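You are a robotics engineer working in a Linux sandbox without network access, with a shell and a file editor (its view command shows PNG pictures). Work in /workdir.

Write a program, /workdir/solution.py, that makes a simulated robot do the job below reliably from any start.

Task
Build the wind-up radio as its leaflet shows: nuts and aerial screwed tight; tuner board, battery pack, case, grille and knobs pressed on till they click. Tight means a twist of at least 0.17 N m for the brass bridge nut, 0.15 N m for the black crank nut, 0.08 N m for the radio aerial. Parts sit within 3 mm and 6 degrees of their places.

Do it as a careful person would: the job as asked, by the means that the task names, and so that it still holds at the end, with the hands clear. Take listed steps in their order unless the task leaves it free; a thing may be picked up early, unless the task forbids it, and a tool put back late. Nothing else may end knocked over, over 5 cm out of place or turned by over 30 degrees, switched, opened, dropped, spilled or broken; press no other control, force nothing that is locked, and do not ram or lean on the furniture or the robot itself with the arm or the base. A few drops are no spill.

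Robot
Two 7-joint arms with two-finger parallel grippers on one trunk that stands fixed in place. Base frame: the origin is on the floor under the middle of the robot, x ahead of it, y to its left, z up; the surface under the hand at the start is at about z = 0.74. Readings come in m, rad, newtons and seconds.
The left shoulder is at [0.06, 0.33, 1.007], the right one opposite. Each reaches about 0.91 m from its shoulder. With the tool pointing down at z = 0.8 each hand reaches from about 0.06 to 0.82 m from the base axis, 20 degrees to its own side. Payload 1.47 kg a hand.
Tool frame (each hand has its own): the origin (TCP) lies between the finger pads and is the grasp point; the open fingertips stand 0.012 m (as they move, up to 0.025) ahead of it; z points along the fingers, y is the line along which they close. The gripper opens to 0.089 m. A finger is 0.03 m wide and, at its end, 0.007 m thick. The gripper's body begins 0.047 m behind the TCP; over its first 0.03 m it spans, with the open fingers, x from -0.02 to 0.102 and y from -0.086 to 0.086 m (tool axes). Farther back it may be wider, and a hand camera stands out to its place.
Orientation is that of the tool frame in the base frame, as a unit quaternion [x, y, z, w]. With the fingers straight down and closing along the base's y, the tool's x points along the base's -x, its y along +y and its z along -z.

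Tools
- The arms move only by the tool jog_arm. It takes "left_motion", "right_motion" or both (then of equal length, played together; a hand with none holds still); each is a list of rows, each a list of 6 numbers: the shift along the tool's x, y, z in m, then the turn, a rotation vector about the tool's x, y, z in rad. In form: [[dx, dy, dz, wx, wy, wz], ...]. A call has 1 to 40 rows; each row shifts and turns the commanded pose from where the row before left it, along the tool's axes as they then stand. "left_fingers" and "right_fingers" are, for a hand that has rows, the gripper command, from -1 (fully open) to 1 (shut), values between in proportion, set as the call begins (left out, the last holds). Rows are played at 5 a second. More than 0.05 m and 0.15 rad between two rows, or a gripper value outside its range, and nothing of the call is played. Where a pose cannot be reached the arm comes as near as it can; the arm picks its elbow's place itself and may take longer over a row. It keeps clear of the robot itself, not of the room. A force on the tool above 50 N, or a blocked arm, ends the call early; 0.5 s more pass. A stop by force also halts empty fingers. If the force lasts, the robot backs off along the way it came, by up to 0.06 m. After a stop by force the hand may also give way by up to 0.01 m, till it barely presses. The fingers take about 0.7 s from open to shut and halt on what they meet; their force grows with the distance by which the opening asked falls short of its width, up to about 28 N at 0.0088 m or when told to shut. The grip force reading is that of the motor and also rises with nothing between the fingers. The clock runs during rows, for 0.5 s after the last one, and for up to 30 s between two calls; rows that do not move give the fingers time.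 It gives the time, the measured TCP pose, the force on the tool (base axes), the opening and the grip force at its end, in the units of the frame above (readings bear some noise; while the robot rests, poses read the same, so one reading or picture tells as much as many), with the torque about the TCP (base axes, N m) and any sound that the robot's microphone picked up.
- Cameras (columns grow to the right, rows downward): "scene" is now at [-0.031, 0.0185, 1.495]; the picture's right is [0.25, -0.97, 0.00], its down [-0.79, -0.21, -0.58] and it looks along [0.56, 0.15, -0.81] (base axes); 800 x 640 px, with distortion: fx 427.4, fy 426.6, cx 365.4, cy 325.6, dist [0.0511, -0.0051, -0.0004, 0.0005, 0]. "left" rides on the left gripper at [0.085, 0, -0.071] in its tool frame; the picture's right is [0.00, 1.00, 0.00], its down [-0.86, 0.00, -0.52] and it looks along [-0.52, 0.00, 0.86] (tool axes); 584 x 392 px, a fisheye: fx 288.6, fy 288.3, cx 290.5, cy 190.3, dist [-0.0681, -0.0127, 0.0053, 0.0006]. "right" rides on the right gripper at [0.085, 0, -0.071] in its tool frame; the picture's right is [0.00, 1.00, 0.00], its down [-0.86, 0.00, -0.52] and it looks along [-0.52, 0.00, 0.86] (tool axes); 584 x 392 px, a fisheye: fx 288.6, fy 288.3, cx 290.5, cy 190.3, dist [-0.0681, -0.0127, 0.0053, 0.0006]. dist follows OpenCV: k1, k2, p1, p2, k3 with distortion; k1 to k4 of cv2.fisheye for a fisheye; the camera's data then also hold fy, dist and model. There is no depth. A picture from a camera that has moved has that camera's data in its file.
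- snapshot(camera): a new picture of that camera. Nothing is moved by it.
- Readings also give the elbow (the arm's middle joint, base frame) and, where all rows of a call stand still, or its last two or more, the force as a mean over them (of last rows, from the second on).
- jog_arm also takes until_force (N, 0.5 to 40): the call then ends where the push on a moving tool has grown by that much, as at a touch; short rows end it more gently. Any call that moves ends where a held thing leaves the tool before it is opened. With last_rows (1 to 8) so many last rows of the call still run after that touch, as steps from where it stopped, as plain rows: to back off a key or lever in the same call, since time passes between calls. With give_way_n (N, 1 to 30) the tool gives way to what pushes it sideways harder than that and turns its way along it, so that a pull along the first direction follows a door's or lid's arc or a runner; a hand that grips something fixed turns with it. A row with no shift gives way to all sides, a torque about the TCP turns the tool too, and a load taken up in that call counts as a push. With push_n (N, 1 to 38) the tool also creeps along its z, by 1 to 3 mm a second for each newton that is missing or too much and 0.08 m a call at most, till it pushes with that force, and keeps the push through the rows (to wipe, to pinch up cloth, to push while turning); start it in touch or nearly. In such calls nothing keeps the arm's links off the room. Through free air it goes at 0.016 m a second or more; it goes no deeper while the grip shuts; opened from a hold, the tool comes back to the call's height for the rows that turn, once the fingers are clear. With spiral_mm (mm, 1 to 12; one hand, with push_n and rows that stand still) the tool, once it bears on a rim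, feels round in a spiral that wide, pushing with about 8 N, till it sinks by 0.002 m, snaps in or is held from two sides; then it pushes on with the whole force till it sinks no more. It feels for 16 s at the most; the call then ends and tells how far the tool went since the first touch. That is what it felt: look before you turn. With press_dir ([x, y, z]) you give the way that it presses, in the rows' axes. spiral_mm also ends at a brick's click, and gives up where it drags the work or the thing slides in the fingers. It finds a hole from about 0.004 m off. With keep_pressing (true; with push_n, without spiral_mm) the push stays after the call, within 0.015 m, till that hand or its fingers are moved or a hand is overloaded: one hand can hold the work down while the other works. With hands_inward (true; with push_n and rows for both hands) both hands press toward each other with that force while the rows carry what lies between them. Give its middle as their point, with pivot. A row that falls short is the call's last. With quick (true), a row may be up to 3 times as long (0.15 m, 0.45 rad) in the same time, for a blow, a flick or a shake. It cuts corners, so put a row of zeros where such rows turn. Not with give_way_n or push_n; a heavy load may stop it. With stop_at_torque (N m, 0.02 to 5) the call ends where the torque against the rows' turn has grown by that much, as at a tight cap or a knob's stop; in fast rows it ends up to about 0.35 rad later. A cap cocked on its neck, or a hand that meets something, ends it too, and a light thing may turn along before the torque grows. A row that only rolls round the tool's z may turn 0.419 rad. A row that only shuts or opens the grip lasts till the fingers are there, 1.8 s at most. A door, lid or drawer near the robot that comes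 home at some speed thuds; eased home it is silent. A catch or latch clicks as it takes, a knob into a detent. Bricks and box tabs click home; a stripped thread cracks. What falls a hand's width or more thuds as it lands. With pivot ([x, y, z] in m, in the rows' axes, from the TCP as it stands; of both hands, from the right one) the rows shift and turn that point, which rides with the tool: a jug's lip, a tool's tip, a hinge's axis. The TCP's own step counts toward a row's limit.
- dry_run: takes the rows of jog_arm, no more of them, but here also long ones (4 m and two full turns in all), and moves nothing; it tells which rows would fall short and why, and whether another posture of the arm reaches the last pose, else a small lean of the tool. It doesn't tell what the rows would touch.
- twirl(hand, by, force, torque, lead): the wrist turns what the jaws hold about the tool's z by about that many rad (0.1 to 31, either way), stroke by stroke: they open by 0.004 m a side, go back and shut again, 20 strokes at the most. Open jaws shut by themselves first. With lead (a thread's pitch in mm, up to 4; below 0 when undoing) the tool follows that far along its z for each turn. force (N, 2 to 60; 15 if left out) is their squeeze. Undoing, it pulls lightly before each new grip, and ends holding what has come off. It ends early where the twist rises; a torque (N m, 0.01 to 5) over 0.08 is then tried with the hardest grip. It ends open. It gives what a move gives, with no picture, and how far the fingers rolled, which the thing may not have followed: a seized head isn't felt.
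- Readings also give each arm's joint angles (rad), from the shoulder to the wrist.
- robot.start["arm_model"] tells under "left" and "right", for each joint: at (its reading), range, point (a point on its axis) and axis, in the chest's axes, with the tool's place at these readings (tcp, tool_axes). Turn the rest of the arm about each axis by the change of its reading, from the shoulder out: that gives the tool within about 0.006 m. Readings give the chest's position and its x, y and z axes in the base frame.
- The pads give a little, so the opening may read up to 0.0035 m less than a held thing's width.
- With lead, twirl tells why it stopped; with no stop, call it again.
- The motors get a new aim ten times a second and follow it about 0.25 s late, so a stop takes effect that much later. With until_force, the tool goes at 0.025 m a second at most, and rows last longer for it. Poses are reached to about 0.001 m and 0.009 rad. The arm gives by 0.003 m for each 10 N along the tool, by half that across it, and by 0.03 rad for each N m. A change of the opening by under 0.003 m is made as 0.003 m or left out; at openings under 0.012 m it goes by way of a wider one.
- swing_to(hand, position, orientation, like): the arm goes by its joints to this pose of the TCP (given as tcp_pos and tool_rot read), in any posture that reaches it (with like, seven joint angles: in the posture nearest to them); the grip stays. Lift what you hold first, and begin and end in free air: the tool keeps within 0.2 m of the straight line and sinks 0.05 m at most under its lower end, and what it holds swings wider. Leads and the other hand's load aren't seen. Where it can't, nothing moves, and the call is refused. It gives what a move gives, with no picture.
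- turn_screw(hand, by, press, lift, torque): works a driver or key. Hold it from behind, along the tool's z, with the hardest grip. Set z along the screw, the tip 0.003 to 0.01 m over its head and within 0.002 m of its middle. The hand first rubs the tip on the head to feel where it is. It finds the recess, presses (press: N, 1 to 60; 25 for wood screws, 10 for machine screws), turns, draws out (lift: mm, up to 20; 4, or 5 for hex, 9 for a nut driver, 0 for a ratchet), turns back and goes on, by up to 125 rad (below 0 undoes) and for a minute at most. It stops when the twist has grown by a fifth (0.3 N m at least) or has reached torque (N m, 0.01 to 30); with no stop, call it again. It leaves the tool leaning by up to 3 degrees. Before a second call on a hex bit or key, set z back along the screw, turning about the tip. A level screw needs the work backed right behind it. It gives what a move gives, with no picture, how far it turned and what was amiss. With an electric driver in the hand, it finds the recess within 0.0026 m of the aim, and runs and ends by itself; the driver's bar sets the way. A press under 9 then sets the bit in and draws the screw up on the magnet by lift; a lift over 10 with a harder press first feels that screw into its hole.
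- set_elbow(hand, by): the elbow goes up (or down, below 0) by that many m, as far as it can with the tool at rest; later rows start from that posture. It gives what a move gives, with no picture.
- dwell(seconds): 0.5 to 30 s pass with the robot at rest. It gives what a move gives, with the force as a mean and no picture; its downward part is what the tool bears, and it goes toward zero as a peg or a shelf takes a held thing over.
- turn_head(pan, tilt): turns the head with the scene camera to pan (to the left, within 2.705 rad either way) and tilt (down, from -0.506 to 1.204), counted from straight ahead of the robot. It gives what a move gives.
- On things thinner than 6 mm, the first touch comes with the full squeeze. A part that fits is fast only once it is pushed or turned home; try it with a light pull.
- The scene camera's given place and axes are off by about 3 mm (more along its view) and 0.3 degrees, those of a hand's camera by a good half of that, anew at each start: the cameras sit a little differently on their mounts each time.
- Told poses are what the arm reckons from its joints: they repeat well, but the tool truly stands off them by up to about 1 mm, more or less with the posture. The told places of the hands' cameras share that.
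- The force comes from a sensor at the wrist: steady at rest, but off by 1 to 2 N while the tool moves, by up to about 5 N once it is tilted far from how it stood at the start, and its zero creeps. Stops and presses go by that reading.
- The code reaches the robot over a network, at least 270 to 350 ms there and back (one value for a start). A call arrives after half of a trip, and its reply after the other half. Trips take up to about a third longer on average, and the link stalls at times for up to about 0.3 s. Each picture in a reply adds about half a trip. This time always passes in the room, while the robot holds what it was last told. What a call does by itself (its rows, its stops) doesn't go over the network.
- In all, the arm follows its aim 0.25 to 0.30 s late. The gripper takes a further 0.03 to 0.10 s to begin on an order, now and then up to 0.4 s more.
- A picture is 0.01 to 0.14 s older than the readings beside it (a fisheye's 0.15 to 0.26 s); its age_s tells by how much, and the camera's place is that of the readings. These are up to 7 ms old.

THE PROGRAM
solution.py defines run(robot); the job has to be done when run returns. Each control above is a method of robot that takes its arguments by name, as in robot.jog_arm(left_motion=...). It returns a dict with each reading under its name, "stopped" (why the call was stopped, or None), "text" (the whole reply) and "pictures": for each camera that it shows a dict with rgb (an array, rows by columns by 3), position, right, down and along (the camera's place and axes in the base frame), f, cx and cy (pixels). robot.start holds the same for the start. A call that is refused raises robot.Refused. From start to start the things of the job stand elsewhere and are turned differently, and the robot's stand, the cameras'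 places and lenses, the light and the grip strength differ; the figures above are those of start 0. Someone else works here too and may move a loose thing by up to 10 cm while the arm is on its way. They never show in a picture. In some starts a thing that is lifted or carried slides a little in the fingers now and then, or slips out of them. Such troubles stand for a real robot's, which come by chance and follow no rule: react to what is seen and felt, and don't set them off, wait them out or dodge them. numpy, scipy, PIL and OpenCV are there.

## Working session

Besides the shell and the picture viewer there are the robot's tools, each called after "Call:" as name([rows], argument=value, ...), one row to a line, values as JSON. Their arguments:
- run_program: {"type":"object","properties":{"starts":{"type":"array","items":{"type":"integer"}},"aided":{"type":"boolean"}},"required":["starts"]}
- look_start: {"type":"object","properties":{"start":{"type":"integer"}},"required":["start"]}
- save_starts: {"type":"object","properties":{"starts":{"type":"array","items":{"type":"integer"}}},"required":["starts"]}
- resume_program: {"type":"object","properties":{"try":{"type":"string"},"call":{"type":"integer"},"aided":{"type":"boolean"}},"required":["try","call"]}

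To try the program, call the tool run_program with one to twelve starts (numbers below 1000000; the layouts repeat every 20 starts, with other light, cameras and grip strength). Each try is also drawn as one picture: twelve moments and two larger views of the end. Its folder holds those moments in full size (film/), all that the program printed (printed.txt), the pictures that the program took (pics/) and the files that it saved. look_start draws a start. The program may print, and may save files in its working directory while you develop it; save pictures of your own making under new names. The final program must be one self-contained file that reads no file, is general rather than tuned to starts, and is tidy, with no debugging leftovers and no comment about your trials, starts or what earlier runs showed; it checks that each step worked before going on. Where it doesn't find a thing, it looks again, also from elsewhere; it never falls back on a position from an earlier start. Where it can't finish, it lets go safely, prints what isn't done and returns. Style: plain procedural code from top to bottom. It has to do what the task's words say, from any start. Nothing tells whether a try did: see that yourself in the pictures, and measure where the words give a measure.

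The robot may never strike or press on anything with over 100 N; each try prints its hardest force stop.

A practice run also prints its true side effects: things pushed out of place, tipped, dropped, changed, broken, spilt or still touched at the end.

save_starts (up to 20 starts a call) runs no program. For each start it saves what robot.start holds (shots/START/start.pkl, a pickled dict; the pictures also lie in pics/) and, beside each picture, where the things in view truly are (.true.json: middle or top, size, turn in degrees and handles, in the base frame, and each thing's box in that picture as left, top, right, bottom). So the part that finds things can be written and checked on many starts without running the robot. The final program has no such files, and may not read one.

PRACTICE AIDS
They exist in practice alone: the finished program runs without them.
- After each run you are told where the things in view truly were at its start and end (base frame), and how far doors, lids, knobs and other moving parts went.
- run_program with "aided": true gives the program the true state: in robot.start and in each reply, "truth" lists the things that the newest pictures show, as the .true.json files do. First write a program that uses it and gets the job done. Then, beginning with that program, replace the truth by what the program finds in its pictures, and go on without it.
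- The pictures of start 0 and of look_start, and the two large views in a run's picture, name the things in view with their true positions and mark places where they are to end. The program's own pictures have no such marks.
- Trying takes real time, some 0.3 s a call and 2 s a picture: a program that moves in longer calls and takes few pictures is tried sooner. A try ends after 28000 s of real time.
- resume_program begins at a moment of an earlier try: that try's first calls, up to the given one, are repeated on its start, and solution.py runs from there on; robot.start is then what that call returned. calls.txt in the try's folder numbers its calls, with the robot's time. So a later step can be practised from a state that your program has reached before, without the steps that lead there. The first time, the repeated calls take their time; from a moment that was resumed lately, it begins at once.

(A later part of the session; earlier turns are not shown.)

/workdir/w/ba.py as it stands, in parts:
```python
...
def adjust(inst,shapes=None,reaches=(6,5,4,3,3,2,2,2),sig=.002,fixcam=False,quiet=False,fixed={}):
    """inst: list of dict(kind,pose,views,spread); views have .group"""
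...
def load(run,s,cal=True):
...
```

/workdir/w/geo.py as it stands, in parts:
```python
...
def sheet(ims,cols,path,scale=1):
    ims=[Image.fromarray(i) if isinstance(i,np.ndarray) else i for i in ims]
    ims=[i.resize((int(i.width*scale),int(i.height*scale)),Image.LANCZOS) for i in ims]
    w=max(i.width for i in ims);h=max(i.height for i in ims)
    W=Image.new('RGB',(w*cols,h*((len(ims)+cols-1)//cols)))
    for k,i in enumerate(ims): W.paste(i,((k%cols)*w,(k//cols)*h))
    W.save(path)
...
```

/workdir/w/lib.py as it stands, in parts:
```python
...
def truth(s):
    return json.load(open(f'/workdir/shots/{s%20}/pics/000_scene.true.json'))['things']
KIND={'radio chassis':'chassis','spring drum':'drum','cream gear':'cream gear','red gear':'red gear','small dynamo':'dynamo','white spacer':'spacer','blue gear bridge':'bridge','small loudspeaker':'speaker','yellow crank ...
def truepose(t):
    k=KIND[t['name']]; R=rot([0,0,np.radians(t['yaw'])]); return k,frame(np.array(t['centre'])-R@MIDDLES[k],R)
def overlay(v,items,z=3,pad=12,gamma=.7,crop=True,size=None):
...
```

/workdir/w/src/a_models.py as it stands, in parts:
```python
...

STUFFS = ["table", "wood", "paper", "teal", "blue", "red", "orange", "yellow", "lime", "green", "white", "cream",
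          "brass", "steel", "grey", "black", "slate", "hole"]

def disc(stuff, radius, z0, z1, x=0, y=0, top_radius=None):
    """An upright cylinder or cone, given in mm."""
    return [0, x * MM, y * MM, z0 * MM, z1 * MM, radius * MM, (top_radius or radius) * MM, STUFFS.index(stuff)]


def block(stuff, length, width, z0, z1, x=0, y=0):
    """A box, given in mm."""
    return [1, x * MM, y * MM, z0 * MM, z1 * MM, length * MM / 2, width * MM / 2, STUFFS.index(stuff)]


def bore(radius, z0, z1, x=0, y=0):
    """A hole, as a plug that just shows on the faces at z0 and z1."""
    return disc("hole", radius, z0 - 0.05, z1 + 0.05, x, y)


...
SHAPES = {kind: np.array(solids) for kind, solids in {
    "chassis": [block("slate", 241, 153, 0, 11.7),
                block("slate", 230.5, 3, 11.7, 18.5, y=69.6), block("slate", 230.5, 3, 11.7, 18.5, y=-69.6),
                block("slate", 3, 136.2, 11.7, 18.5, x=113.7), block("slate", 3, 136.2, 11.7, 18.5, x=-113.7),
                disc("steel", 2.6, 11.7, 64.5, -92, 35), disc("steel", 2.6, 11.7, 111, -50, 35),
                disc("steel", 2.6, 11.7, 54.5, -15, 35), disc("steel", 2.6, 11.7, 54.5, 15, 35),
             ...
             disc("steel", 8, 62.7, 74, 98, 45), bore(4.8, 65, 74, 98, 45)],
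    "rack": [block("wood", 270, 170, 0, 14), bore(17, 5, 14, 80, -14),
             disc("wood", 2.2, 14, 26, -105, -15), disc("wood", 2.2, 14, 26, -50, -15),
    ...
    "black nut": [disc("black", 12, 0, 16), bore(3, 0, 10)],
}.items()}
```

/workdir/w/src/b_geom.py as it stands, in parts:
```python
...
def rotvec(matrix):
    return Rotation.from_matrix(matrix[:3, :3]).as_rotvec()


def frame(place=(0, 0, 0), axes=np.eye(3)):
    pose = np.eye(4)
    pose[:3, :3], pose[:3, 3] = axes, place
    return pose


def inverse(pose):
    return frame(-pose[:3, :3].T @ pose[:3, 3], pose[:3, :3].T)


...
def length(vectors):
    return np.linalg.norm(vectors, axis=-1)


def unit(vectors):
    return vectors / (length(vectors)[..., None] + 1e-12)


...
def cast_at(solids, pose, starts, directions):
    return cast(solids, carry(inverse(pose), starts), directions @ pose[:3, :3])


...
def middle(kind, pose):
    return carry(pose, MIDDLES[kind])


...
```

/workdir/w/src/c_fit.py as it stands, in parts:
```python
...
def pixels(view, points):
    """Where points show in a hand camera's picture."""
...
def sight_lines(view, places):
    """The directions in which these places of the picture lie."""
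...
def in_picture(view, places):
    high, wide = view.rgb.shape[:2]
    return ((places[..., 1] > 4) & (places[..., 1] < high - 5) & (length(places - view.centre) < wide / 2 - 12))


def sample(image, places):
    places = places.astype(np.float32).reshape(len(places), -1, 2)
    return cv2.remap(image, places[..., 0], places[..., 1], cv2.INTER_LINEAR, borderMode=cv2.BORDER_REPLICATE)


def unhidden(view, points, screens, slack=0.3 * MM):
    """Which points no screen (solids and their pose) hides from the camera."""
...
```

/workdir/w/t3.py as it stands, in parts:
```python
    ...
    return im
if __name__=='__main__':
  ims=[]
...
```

View /workdir/w/a.png

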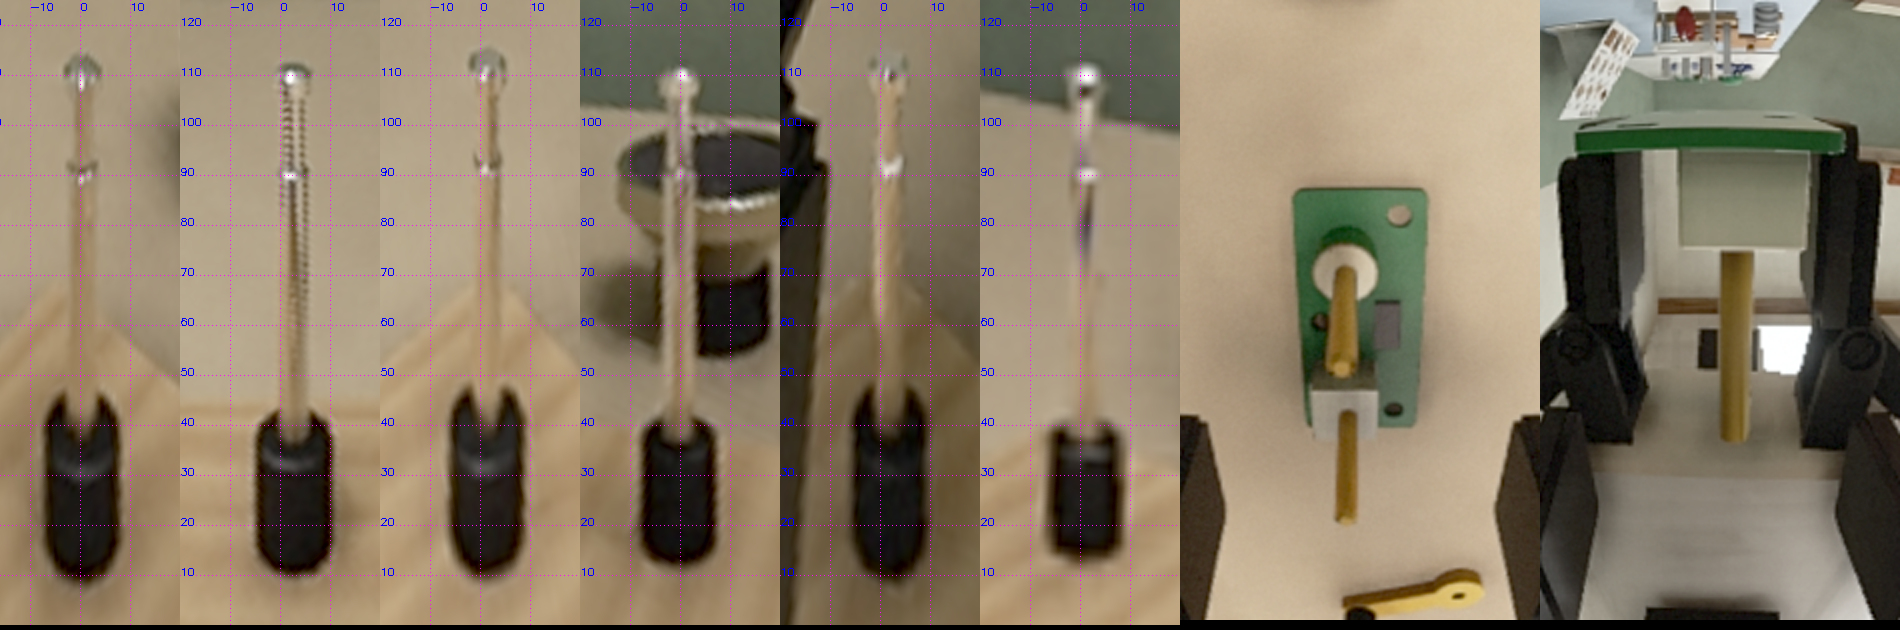

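View /workdir/w/b.png

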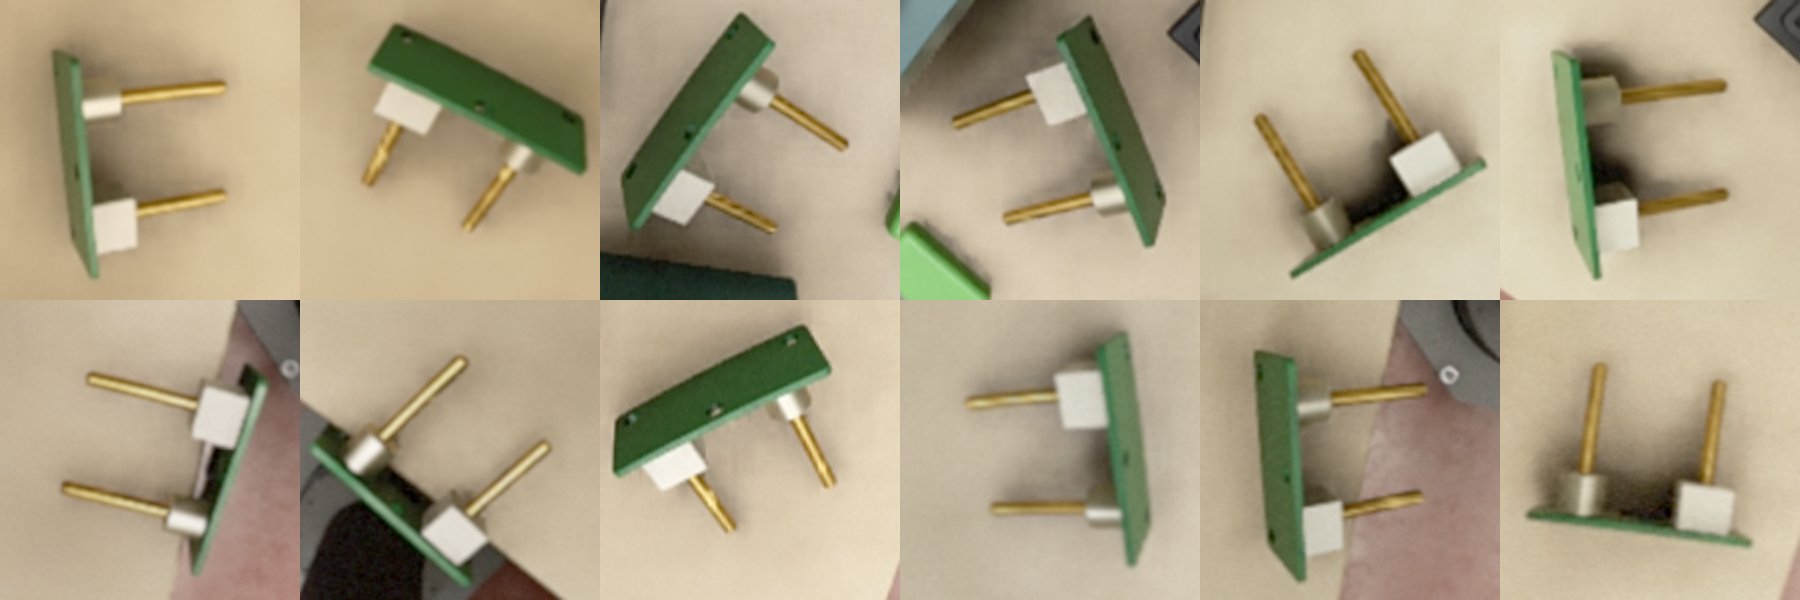

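```bash
cd /workdir/w; python - <<'EOF'
s=open('/workdir/w/src/a_models.py').read()
a=s.index('    "rack": ['); b=s.index('}.items()}')
s=s[:a]+'''    "rack": [block("wood", 270, 180, 0, 14), bore(16.5, 5, 14, 95, -17), bore(3.5, 4, 14, 100, 53),
             disc("wood", 2.4, 14, 26, -100, -20), disc("wood", 2.4, 14, 26, -45, -20),
             disc("wood", 2.4, 14, 26, -95, 50), disc("wood", 2.4, 14, 26, -20, 50), disc("wood", 2.4, 14, 26, 45, 50),
             block("wood", 12, 30, 14, 26, -87, -72), block("wood", 12, 30, 14, 26, 33, -72)],
    "leaflet": [block("paper", 390, 310, 0, 3)],
    "bridge": [block("blue", 190, 26, 0, 6), bore(3.2, 0, 6, -83), bore(8.5, 0, 6, -41), bore(3.2, 0, 6, -6),
               bore(3.2, 0, 6, 24), bore(3.2, 0, 6, 83)],
    "tuner": [block("green", 84, 38, 0, 2.5), bore(3, 0, 2.5, -34, -11), bore(3, 0, 2.5, 0, 12),
              bore(3, 0, 2.5, 34, -11), block("white", 20, 20, 2.5, 19, -23, 4), disc("steel", 8.5, 2.5, 16, 23, 4),
              disc("brass", 2.75, 19, 62, -23, 4), disc("brass", 2.75, 16, 62, 23, 4),
              block("black", 15, 7.5, 2.5, 5.5, 0, -8)],
    "battery": [block("lime", 15, 28.8, 0, 50)],
    "red gear": [disc("red", 6.5, 0, 14.5), disc("red", 8.2, 14.5, 24), disc("red", 18.9, 24, 33), bore(3.1, 0, 33)],
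    "knob": [disc("orange", 12.3, 0, 15.8), bore(3.5, 0, 10)],
    "grille": [disc("white", 28.8, 0, 12.3), bore(25.3, 0, 10)],
    "drum": [disc("grey", 25.9, 0, 12), disc("brass", 7.7, 12, 80), bore(3, 0, 80)],
    "speaker": [disc("black", 16, 0, 20), disc("steel", 12.8, 20, 41.7, top_radius=26.7), disc("steel", 27.7, 41.7, 48.3),
                disc("black", 24.5, 47, 48.35)],
    "crank": [disc("yellow", 11.5, 0, 9), bore(3.1, 0, 9), block("yellow", 46, 13.5, 0, 8, x=32.3),
              disc("black", 7.3, 8, 29, x=48)],
    "cream gear": [disc("cream", 8.7, 0, 15), disc("cream", 21.3, 15, 24), disc("cream", 6.3, 24, 34.2),
                   bore(3.2, 0, 34.2)],
    "aerial": [disc("brass", 2.8, 0, 9), disc("black", 7.4, 9, 33), disc("steel", 3, 33, 85), disc("steel", 2.2, 85, 102),
               disc("steel", 3.6, 102, 108)],
    "dynamo": [disc("black", 13.9, 0, 3), disc("steel", 13.6, 3, 21.8), disc("brass", 7.1, 21.8, 31.8)],
    "spacer": [disc("white", 7.7, 0, 35.2), bore(3.1, 0, 35.2)],
    "brass nut": [disc("brass", 6.9, 0, 3), disc("brass", 11.6, 3, 14.2), bore(3.1, 0, 14.2)],
    "black nut": [disc("black", 12.1, 0, 16), bore(3, 0, 10)],
'''+s[b:]
open('/workdir/w/src/a_models.py','w').write(s)
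EOF
cat > t4.py <<'EOF'
from ba import *
inst=[]
for r,s in [('004',26),('004',6)]+[('005',s) for s in (0,1,2,4,8,10,12,13,15,16,18)]:
    V=load(r,s); t=[t for t in truth(s) if 'gear bridge' in t['name']][0]; B=truepose(t)[1]; P=frame([B[0,3],B[1,3],.74],rot([0,0,-np.pi/2]))@frame([.027,.072,0])
    vs=[v for v in V if length(v.eye-P[:3,3])<.42 and v.tag in('around','survey','hover') and v.hand=='right']
    sp_=np.array([.003,.003,.0002,1e-4,1e-4,.02]); Q,q=fit(SHAPES['rack'],P,vs,sp_,[(SHAPES['bridge'],B)])
    inst.append(dict(kind='rack',pose=Q,views=vs,spread=sp_,screens=[(SHAPES['bridge'],B)]))
    print(s,Q[:2,3]*1e3,np.degrees(rotvec(Q)[2]).round(1),(inverse(Q)@B)[:2,3]*1e3,end=' | ')
    if r=='005':
        C=[]
        for v in [v for v in V if v.tag in('survey','hover')]:
            m=v.rgb[30:230:3,120:460:3].reshape(-1,3); m=m[(m[:,1]>.4)&(m[:,0]>m[:,2])&(m[:,0]<m[:,1]*1.3)]; C.append(v.hand[0]+'%d,%d,%d'%tuple(np.median(m,0)*100))
        print(*C[:3],*C[5:7],*C[-5:])
S,c=adjust(inst,reaches=(5,4,3,3,2,2),fixcam=[.1]*3+[.3]*3,sig=.001)
ims=[overlay(inst[0]['views'][m],[(S['rack'],inst[0]['pose']),(SHAPES['aerial'],inst[0]['pose']@frame([.1,.053,.005]))],z=1.6,gamma=.7,crop=False)[:480] for m in (1,7)]
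sheet(ims,2,'a.png')
EOF
python t4.py | grep -v inliers
```

```text
26 [ 515.17 -255.2 ] -90.0 [-29.23 -73.16] | 6 [ 514.23 -254.56] -89.8 [-28.81 -72.13] | 0 [564.74 -53.78] -89.9 [-27.87 -72.7 ] | r69,63,46 r59,54,40 r58,53,38 r59,54,39 r55,50,38 l67,55,37 l70,58,40 l65,53,36 l76,65,46 l74,63,44
1 [ 553.54 -292.5 ] -89.0 [-26.77 -72.08] | r56,47,34 r55,48,39 r57,52,45 r56,48,37 r54,48,39 l71,64,50 l60,54,41 l67,60,47 l69,62,51 l73,66,55
2 [ 606.8  -110.53] -88.7 [-29.15 -73.17] | r68,59,44 r53,45,32 r61,54,41 r56,47,33 r60,50,34 l75,69,53 l75,70,56 l85,80,65 l70,64,48 l64,61,48
4 [ 640.01 -227.21] -89.7 [-29.59 -73.86] | r57,48,36 r58,49,34 r54,47,34 r57,49,38 r63,56,45 l65,57,43 l69,63,52 l65,59,48 l74,65,52 l69,62,49
8 [ 614.63 -104.35] -90.0 [-28.33 -72.63] | r66,54,39 r57,47,33 r58,48,34 r69,54,37 r73,62,47 l69,62,48 l70,61,45 l68,60,45 l77,68,51 l66,57,42
10 [ 614.45 -104.85] -89.9 [-28.98 -72.4 ] | r72,60,43 r63,52,37 r67,54,40 r64,55,43 r70,59,43 l77,67,52 l67,61,49 l67,62,50 l88,81,66 l73,67,54
12 [ 614.01 -154.14] -89.9 [-28.3  -71.95] | r58,50,36 r54,45,32 r62,54,40 r63,54,40 r65,56,43 l67,60,47 l76,69,56 l69,63,50 l66,59,47 l66,59,46
13 [ 564.23 -204.64] -89.9 [-28.71 -72.2 ] | r66,55,38 r61,51,35 r64,54,38 r72,62,45 r58,49,34 l61,53,39 l67,62,50 l68,63,49 l65,59,46 l69,63,49
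15 [ 565.37 -154.56] -90.0 [-28.56 -73.38] | r70,58,40 r60,49,34 r68,56,40 r73,61,45 r65,54,40 l72,64,47 l75,68,53 l75,68,52 l69,63,52 l72,67,53
16 [564.78 -54.56] -89.8 [-28.79 -72.69] | r72,58,40 r60,48,33 r60,47,33 r71,60,43 r84,70,52 l66,54,38 l71,58,41 l66,54,38 l74,62,47 l73,60,45
18 [ 571.62 -230.21] -91.5 [-29.32 -72.42] | r67,60,43 r58,52,38 r64,59,47 r60,52,36 r61,53,38 l67,61,49 l69,64,51 l81,76,61 l73,68,52 l61,56,42
rack a6>4.6  a135>135.0  b15>14.1  b90>90.0  r2.5>2.5  r3.5>7.4  r16.5>16.8  x-100>-100.2  x-95>-95.2  x-87>-90.1  x-45>-45.1  x-20>-20.1  x33>30.1  x45>45.0  x95>95.1  x100>100.3  y-72>-72.4  y-20>-21.9  y-17>-18.1  y50>48.2  y53>52.2  z4>4.0?  z5>5.0?  z14>14.9  z26>27.8
```

View /workdir/w/a.png

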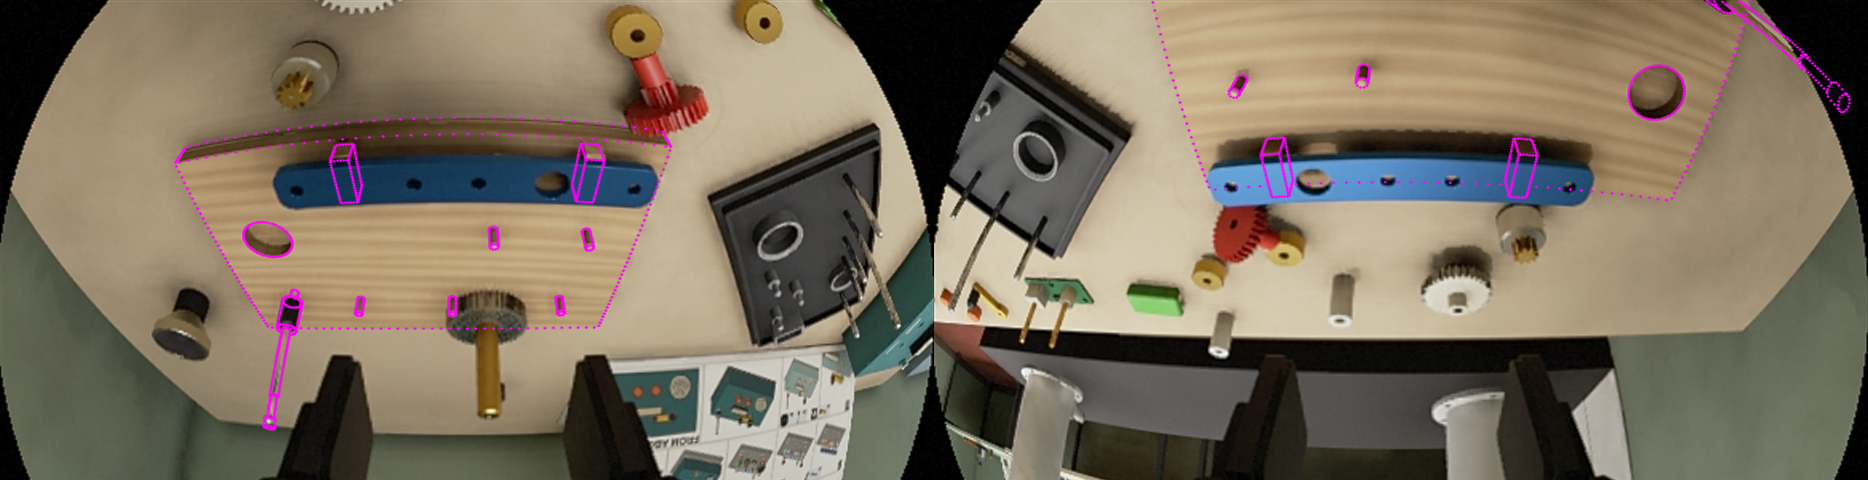

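```bash
cd /workdir/w; python - <<'EOF'
s=open('/workdir/w/src/a_models.py').read()
a=s.index('    "rack": ['); b=s.index('    "leaflet"')
s=s[:a]+'''    "rack": [block("wood", 270, 180, 0, 14.3), bore(16.8, 5, 14.3, 95, -18),
             disc("wood", 2.5, 14.3, 27.5, -100, -22), disc("wood", 2.5, 14.3, 27.5, -45, -22),
             disc("wood", 2.5, 14.3, 27.5, -95, 48), disc("wood", 2.5, 14.3, 27.5, -20, 48),
             disc("wood", 2.5, 14.3, 27.5, 45, 48),
             block("wood", 10, 28, 14.3, 26, -90, -72), block("wood", 10, 28, 14.3, 26, 30, -72)],
'''+s[b:]
open('/workdir/w/src/a_models.py','w').write(s)
EOF
cat > t4.py <<'EOF'
from ba import *
X=[];Y=[]
def tablecol(v):
    m=v.rgb[10:330:4,60:524:4].reshape(-1,3); f=np.log(m+.02); c=np.log([.66,.58,.44])
    M=np.array([[1/3,1/3,1/3],[1,-1,0],[0,-1,1]])
    for sg in ([.3,.12,.15],[.25,.08,.1],[.2,.05,.07],[.2,.04,.05],[.2,.04,.05]):
        w=np.exp(-.5*(((f-c)@M.T/sg)**2).sum(1)); c=w@f/w.sum()
    return np.exp(c)-.02
def feat(rgb,t):
    f=np.log(rgb/t+.12); return np.stack([f.mean(-1),f[...,0]-f[...,1],f[...,2]-f[...,1]],-1)
if __name__=='__main__':
  for s in (0,1,2,4,8,10,12,13,15,16,18):
    V=load('005',s); T=truth(s); items=[truepose(t) for t in T if t['tilt']==0]
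    B=[p for k,p in items if k=='bridge'][0]; R=frame([B[0,3],B[1,3],.74],rot([0,0,-np.pi/2]))@frame([.0285,.0725,0]); items+=[('rack',R),('aerial',R@frame([.1,.052,.005]))]
    for v in V:
        g=np.stack(np.meshgrid(np.arange(0,584,2.),np.arange(0,392,2.)),-1); D=sight_lines(v,g.reshape(-1,2))
        dep=np.full(len(D),9.); lab=np.full(len(D),-1); kk=np.full(len(D),-1)
        for k,P in items:
            d=middle(k,P)-v.eye; m=np.nonzero(D@unit(d)>np.cos(np.arcsin(min(RADII[k]/length(d),1))))[0]
            if len(m)==0: continue
            t,st=cast_at(SHAPES[k],P,v.eye,D[m]); u=t<dep[m]; dep[m[u]]=t[u]; lab[m[u]]=st[u]; kk[m[u]]=list(SHAPES).index(k)
        p=v.eye+D*((.74-v.eye[2])/np.minimum(D[:,2],-.01))[:,None]
        tb=(lab<0)&(p[:,0]>.35)&(p[:,0]<.7)&(p[:,1]>-.38)&(p[:,1]<.65)
        for t in T:
            if t['tilt']: tb&=length(p[:,:2]-t['centre'][:2])>.07
        lab[tb]=0; lab[cast_at(*v.screens[0],v.eye,D)[0]<9]=-1; lab[~in_picture(v,g.reshape(-1,2))]=-1
        L=lab.reshape(g.shape[:2]).astype(np.float32); ok=(cv2.erode(L,np.ones((2,2)))==cv2.dilate(L,np.ones((2,2))))&(L>=0)
        F=feat(cv2.GaussianBlur(v.rgb,(0,0),.8)[::2,::2],tablecol(v))
        for c in np.unique(L[ok]):
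            f=F[ok&(L==c)]; ix=np.random.permutation(len(f))[:150]; X.append(f[ix]); Y.append(np.stack([np.full(len(ix),c),kk.reshape(L.shape)[ok&(L==c)][ix]],1))
  X=np.concatenate(X);Y=np.concatenate(Y).astype(int); pickle.dump((X,Y),open('col.pkl','wb'))
  ims=[]
  for c in np.unique(Y[:,0]):
    f=X[Y[:,0]==c]; im=np.zeros((300,300,3),np.uint8)
    for ch,j in ((0,1),(2,2)):
        H=np.histogram2d(-f[:,0],f[:,j],300,[[-.7,2.2],[-1.2,1.2]])[0]; H=cv2.GaussianBlur(H,(0,0),1); im[...,ch]=255*(H/H.max())**.4; im[...,1]=np.maximum(im[...,1],im[...,ch]//2)
    im[::4,150]=im[72,::4]=128; cv2.putText(im,STUFFS[c],(3,15),0,.6,(255,255,255)); ims.append(im)
  sheet(ims,6,'a.png')
EOF
time python t4.py
```

```text
real	0m17.751s
user	0m17.255s
sys	0m0.684s
```

View /workdir/w/a.png

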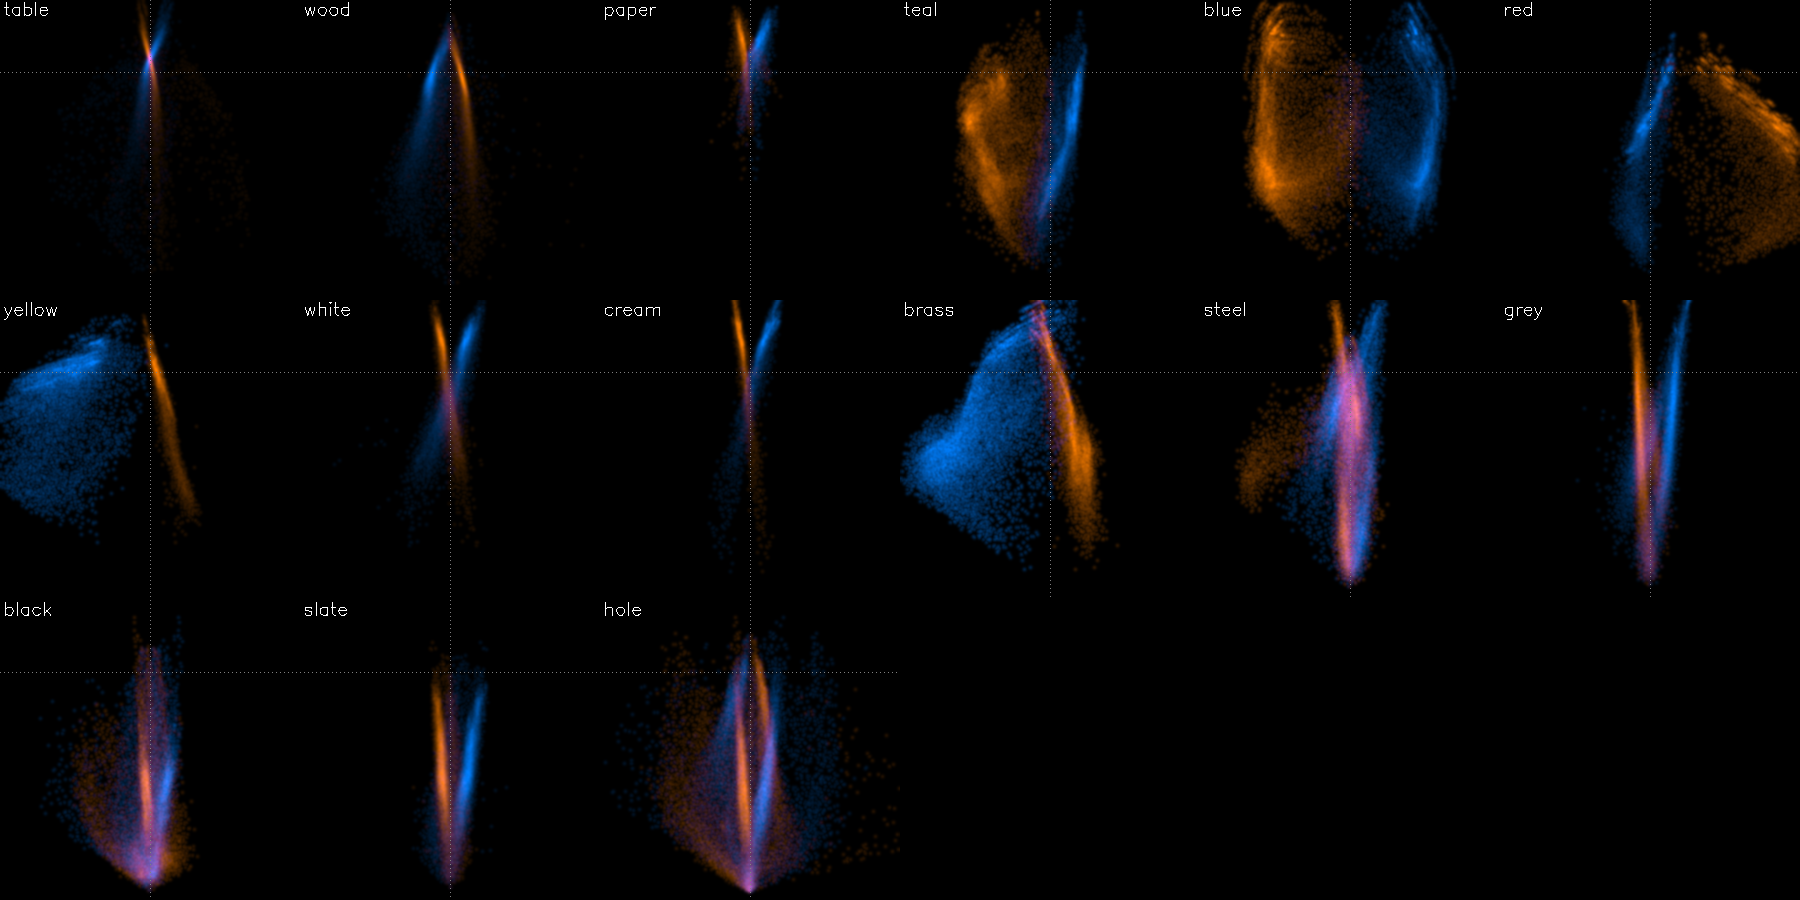

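```bash
cd /workdir/w; cat > t5.py <<'EOF'
from ba import *
ims=[]
for s in (26,6):
  for v in [v for v in load('004',s) if v.name=='green battery pack']:
    c={'above':(290,170),'at':(290,240),'held':(290,240)}.get(v.tag,(290,150))
    ims.append(cv2.resize(cv2.getRectSubPix((255*v.rgb**.6).astype(np.uint8),(180,180),c),None,fx=1.7,fy=1.7,interpolation=cv2.INTER_CUBIC))
sheet(ims,5,'a.png')
ims=[]
for s in (0,4,10,13,15,18):
    V=[v for v in load('005',s) if v.tag=='survey']
    x,y=np.meshgrid(np.arange(1.05,.12,-.0027),np.arange(.95,-.65,-.0027),indexing='ij'); P=np.stack([x,y,0*x+.745],-1); best=np.full(x.shape,9.); im=np.zeros(x.shape+(3,))
    for v in V:
        u=pixels(v,P); d=length(P-v.eye); ok=in_picture(v,u)&(d<best); ok[ok]=unhidden(v,P[ok],v.screens); im[ok]=sample(v.rgb,u)[ok]; best[ok]=d[ok]
    ims.append((255*im**.8).astype(np.uint8))
sheet(ims,3,'b.png')
EOF
python t5.py
```

```text
(no output)
```

View /workdir/w/a.png

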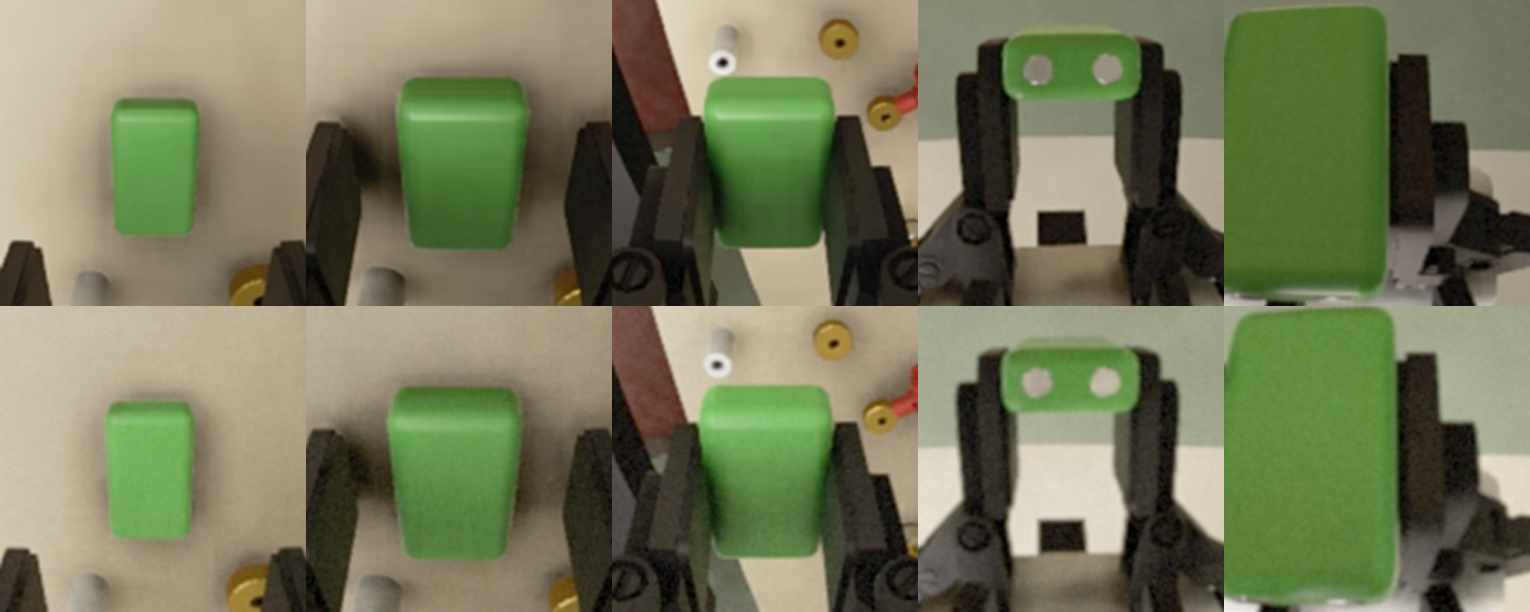

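View /workdir/w/b.png

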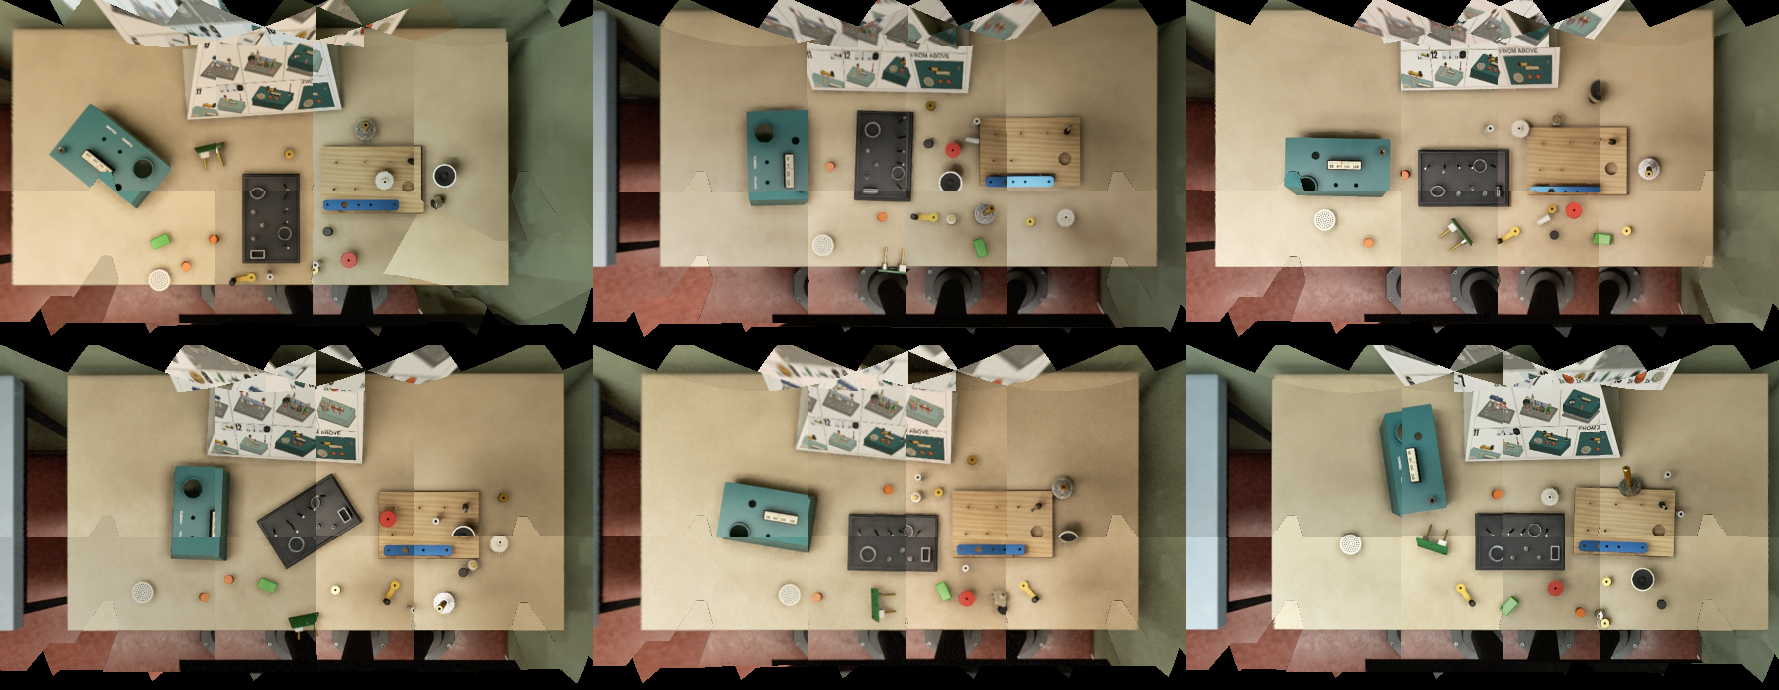

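```bash
cd /workdir/w; cat > gmm.py <<'EOF'
import numpy as np
K=dict(table=5,room=6,wood=3,paper=3,teal=3,blue=3,red=4,orange=3,yellow=3,lime=3,green=3,white=3,cream=3,brass=4,steel=4,grey=3,black=3,slate=3,hole=3)
def gmm(f,k):
    f=f[np.random.permutation(len(f))[:20000]]
    o=np.argsort(f[:,0]); mu=np.array([np.median(f[c],0) for c in np.array_split(o,k)]); sg=np.tile([.3,.15,.15],(k,1)); pi=np.ones(k)/k
    for _ in range(60):
        p=pi*np.exp(-.5*(((f[:,None]-mu)/sg)**2).sum(2))/sg.prod(1); r=p/(p.sum(1,keepdims=True)+.25)
        n=r.sum(0)+1e-9; pi=n/n.sum(); mu=r.T@f/n[:,None]; v=np.array([r[:,j]@(f-mu[j])**2/n[j] for j in range(k)])
        c=np.sqrt(v[:,1:].mean(1)+.012**2); sg=np.stack([np.sqrt(v[:,0]+.03**2),c,c],1)
    o=np.argsort(-mu[:,0]); return [tuple(int(round(100*x)) for x in (pi[j],*mu[j],*sg[j,:2])) for j in o]
def write(S,path='/workdir/w/src/a_colours.txt'):
    out=[]
    for s,k in K.items():
        g=gmm(S[s],k); lines=[', '.join(map(str,g[i:i+3])) for i in range(0,k,3)]
        out.append('    "%s": [%s],'%(s,(',\n'+' '*(len(s)+9)).join(lines)))
    txt='COLOURS = {\n'+'\n'.join(out)+'\n}\n'
    src=open('/workdir/w/src/a_models.py').read(); a=src.index('COLOURS = {'); b=src.index('STUFFS =')
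    open('/workdir/w/src/a_models.py','w').write(src[:a]+txt+src[b:]); print(txt)
EOF
cat > t5.py <<'EOF'
from t4 import *
import gmm
X,Y=pickle.load(open('col.pkl','rb')); S={STUFFS[c]:X[Y[:,0]==c] for c in np.unique(Y[:,0])}
E={k:[] for k in ('orange','lime','green','room','paper')}
for s in (0,1,2,4,8,10,12,13,15,16,18):
    T={t['name']:t for t in truth(s)}
    for v in load('005',s):
        g=np.stack(np.meshgrid(np.arange(0,584,2.),np.arange(0,392,2.)),-1).reshape(-1,2); D=sight_lines(v,g); F=feat(cv2.GaussianBlur(v.rgb,(0,0),.8)[::2,::2],tablecol(v)).reshape(-1,3)
        ok=in_picture(v,g)&(cast_at(*v.screens[0],v.eye,D)[0]>9); p=v.eye+D*((.75-v.eye[2])/np.minimum(D[:,2],-.01))[:,None]
        near=lambda n,r:ok&(length(p[:,:2]-T[n]['centre'][:2])<r)
        def add(k,m): f=F[m]; E[k].append(f[np.random.permutation(len(f))[:300]])
        add('lime',near('green battery pack',.03)&(F[:,1]<-.2)); add('green',near('tuner board',.05)&~near('green battery pack',.04)&(F[:,1]<-.25)&(F[:,2]<-.1))
        add('orange',ok&(p[:,0]>.33)&(p[:,0]<.72)&(p[:,1]>-.3)&(p[:,1]<.7)&~near('red gear',.05)&(F[:,1]>.3)&(F[:,2]<-.2)&(F[:,1]>-F[:,2]*.7))
        add('room',ok&(D[:,2]<-.4)&((p[:,0]<.19)|(p[:,1]<-.58)))
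        add('paper',ok&(D[:,2]<-.4)&(p[:,0]>.83)&(p[:,0]<.95)&(p[:,1]>.1)&(p[:,1]<.3))
for k in E: S[k]=np.concatenate(E[k])
src=open('src/a_models.py').read(); a=src.index('STUFFS ='); b=src.index('def disc')
open('src/a_models.py','w').write(src[:a]+'''# How each stuff looks beside the table top, from lit to shaded, all in hundredths: a shade's share, its brightness,
# redness and blueness (see shades), and how much its brightness and its hue vary.
COLOURS = {
}
STUFFS = list(COLOURS)


'''+src[b:])
gmm.write(S)
EOF
python t5.py
```

```text
COLOURS = {
    "table": [(11, 37, -5, 9, 8, 2), (29, 22, -2, 3, 6, 2), (38, 9, 1, -1, 7, 2),
              (18, -10, 3, -4, 11, 2), (4, -45, 6, -9, 21, 3)],
    "room": [(6, -11, -5, 7, 28, 8), (20, -43, -16, -3, 15, 3), (13, -62, 46, -3, 18, 6),
             (37, -76, -5, 14, 16, 2), (7, -129, -2, 7, 27, 3), (16, -197, 1, -1, 8, 3)],
    "wood": [(21, 16, 5, -7, 12, 3), (62, -9, 10, -15, 11, 2), (16, -56, 15, -22, 23, 4)],
    "paper": [(51, 38, -9, 19, 13, 3), (35, -23, -10, 8, 29, 9), (14, -81, -47, 13, 18, 7)],
    "teal": [(22, -18, -42, 20, 16, 5), (34, -47, -61, 18, 17, 4), (45, -100, -42, 3, 24, 9)],
    "blue": [(19, 30, -60, 54, 15, 6), (57, -76, -66, 62, 34, 6), (23, -103, -43, 46, 23, 10)],
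    "red": [(23, -8, 59, 11, 14, 8), (23, -38, 86, 1, 11, 7), (38, -60, 106, -7, 12, 5),
            (16, -128, 100, -11, 29, 13)],
    "orange": [(29, -18, 37, -27, 22, 4), (25, -32, 49, -44, 11, 6), (46, -93, 63, -56, 35, 12)],
    "yellow": [(38, 9, 4, -49, 14, 7), (35, -7, 7, -76, 11, 7), (28, -59, 17, -88, 36, 13)],
    "lime": [(46, -5, -43, -33, 16, 10), (40, -33, -62, -61, 14, 8), (15, -104, -48, -75, 28, 14)],
    "green": [(39, -87, -38, -31, 34, 9), (18, -88, -63, -41, 11, 6), (43, -133, -63, -54, 15, 10)],
    "white": [(48, 33, -8, 14, 9, 3), (29, 4, -4, 8, 16, 3), (23, -45, 2, -6, 21, 5)],
    "cream": [(34, 48, -10, 18, 10, 3), (47, 26, -7, 10, 10, 2), (19, -17, -3, 1, 20, 3)],
    "brass": [(27, 8, 1, -27, 34, 10), (26, -43, 15, -53, 31, 7), (25, -77, 21, -72, 24, 6),
              (23, -87, 27, -92, 16, 6)],
    "steel": [(21, -10, -7, 13, 44, 5), (24, -43, 6, -14, 23, 5), (35, -69, 0, -1, 58, 4),
              (20, -150, -4, 8, 24, 4)],
    "grey": [(37, -16, -10, 20, 29, 2), (35, -71, -7, 13, 31, 3), (28, -102, -1, -3, 45, 6)],
    "black": [(33, -109, -4, 12, 21, 3), (32, -123, -2, 1, 53, 5), (35, -174, 0, -6, 17, 12)],
    "slate": [(32, -63, -8, 19, 21, 3), (52, -105, -5, 13, 19, 3), (16, -132, 0, 1, 40, 5)],
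    "hole": [(25, -56, 11, -14, 44, 6), (47, -98, -6, 14, 30, 3), (28, -163, -4, 2, 32, 7)],
}
```

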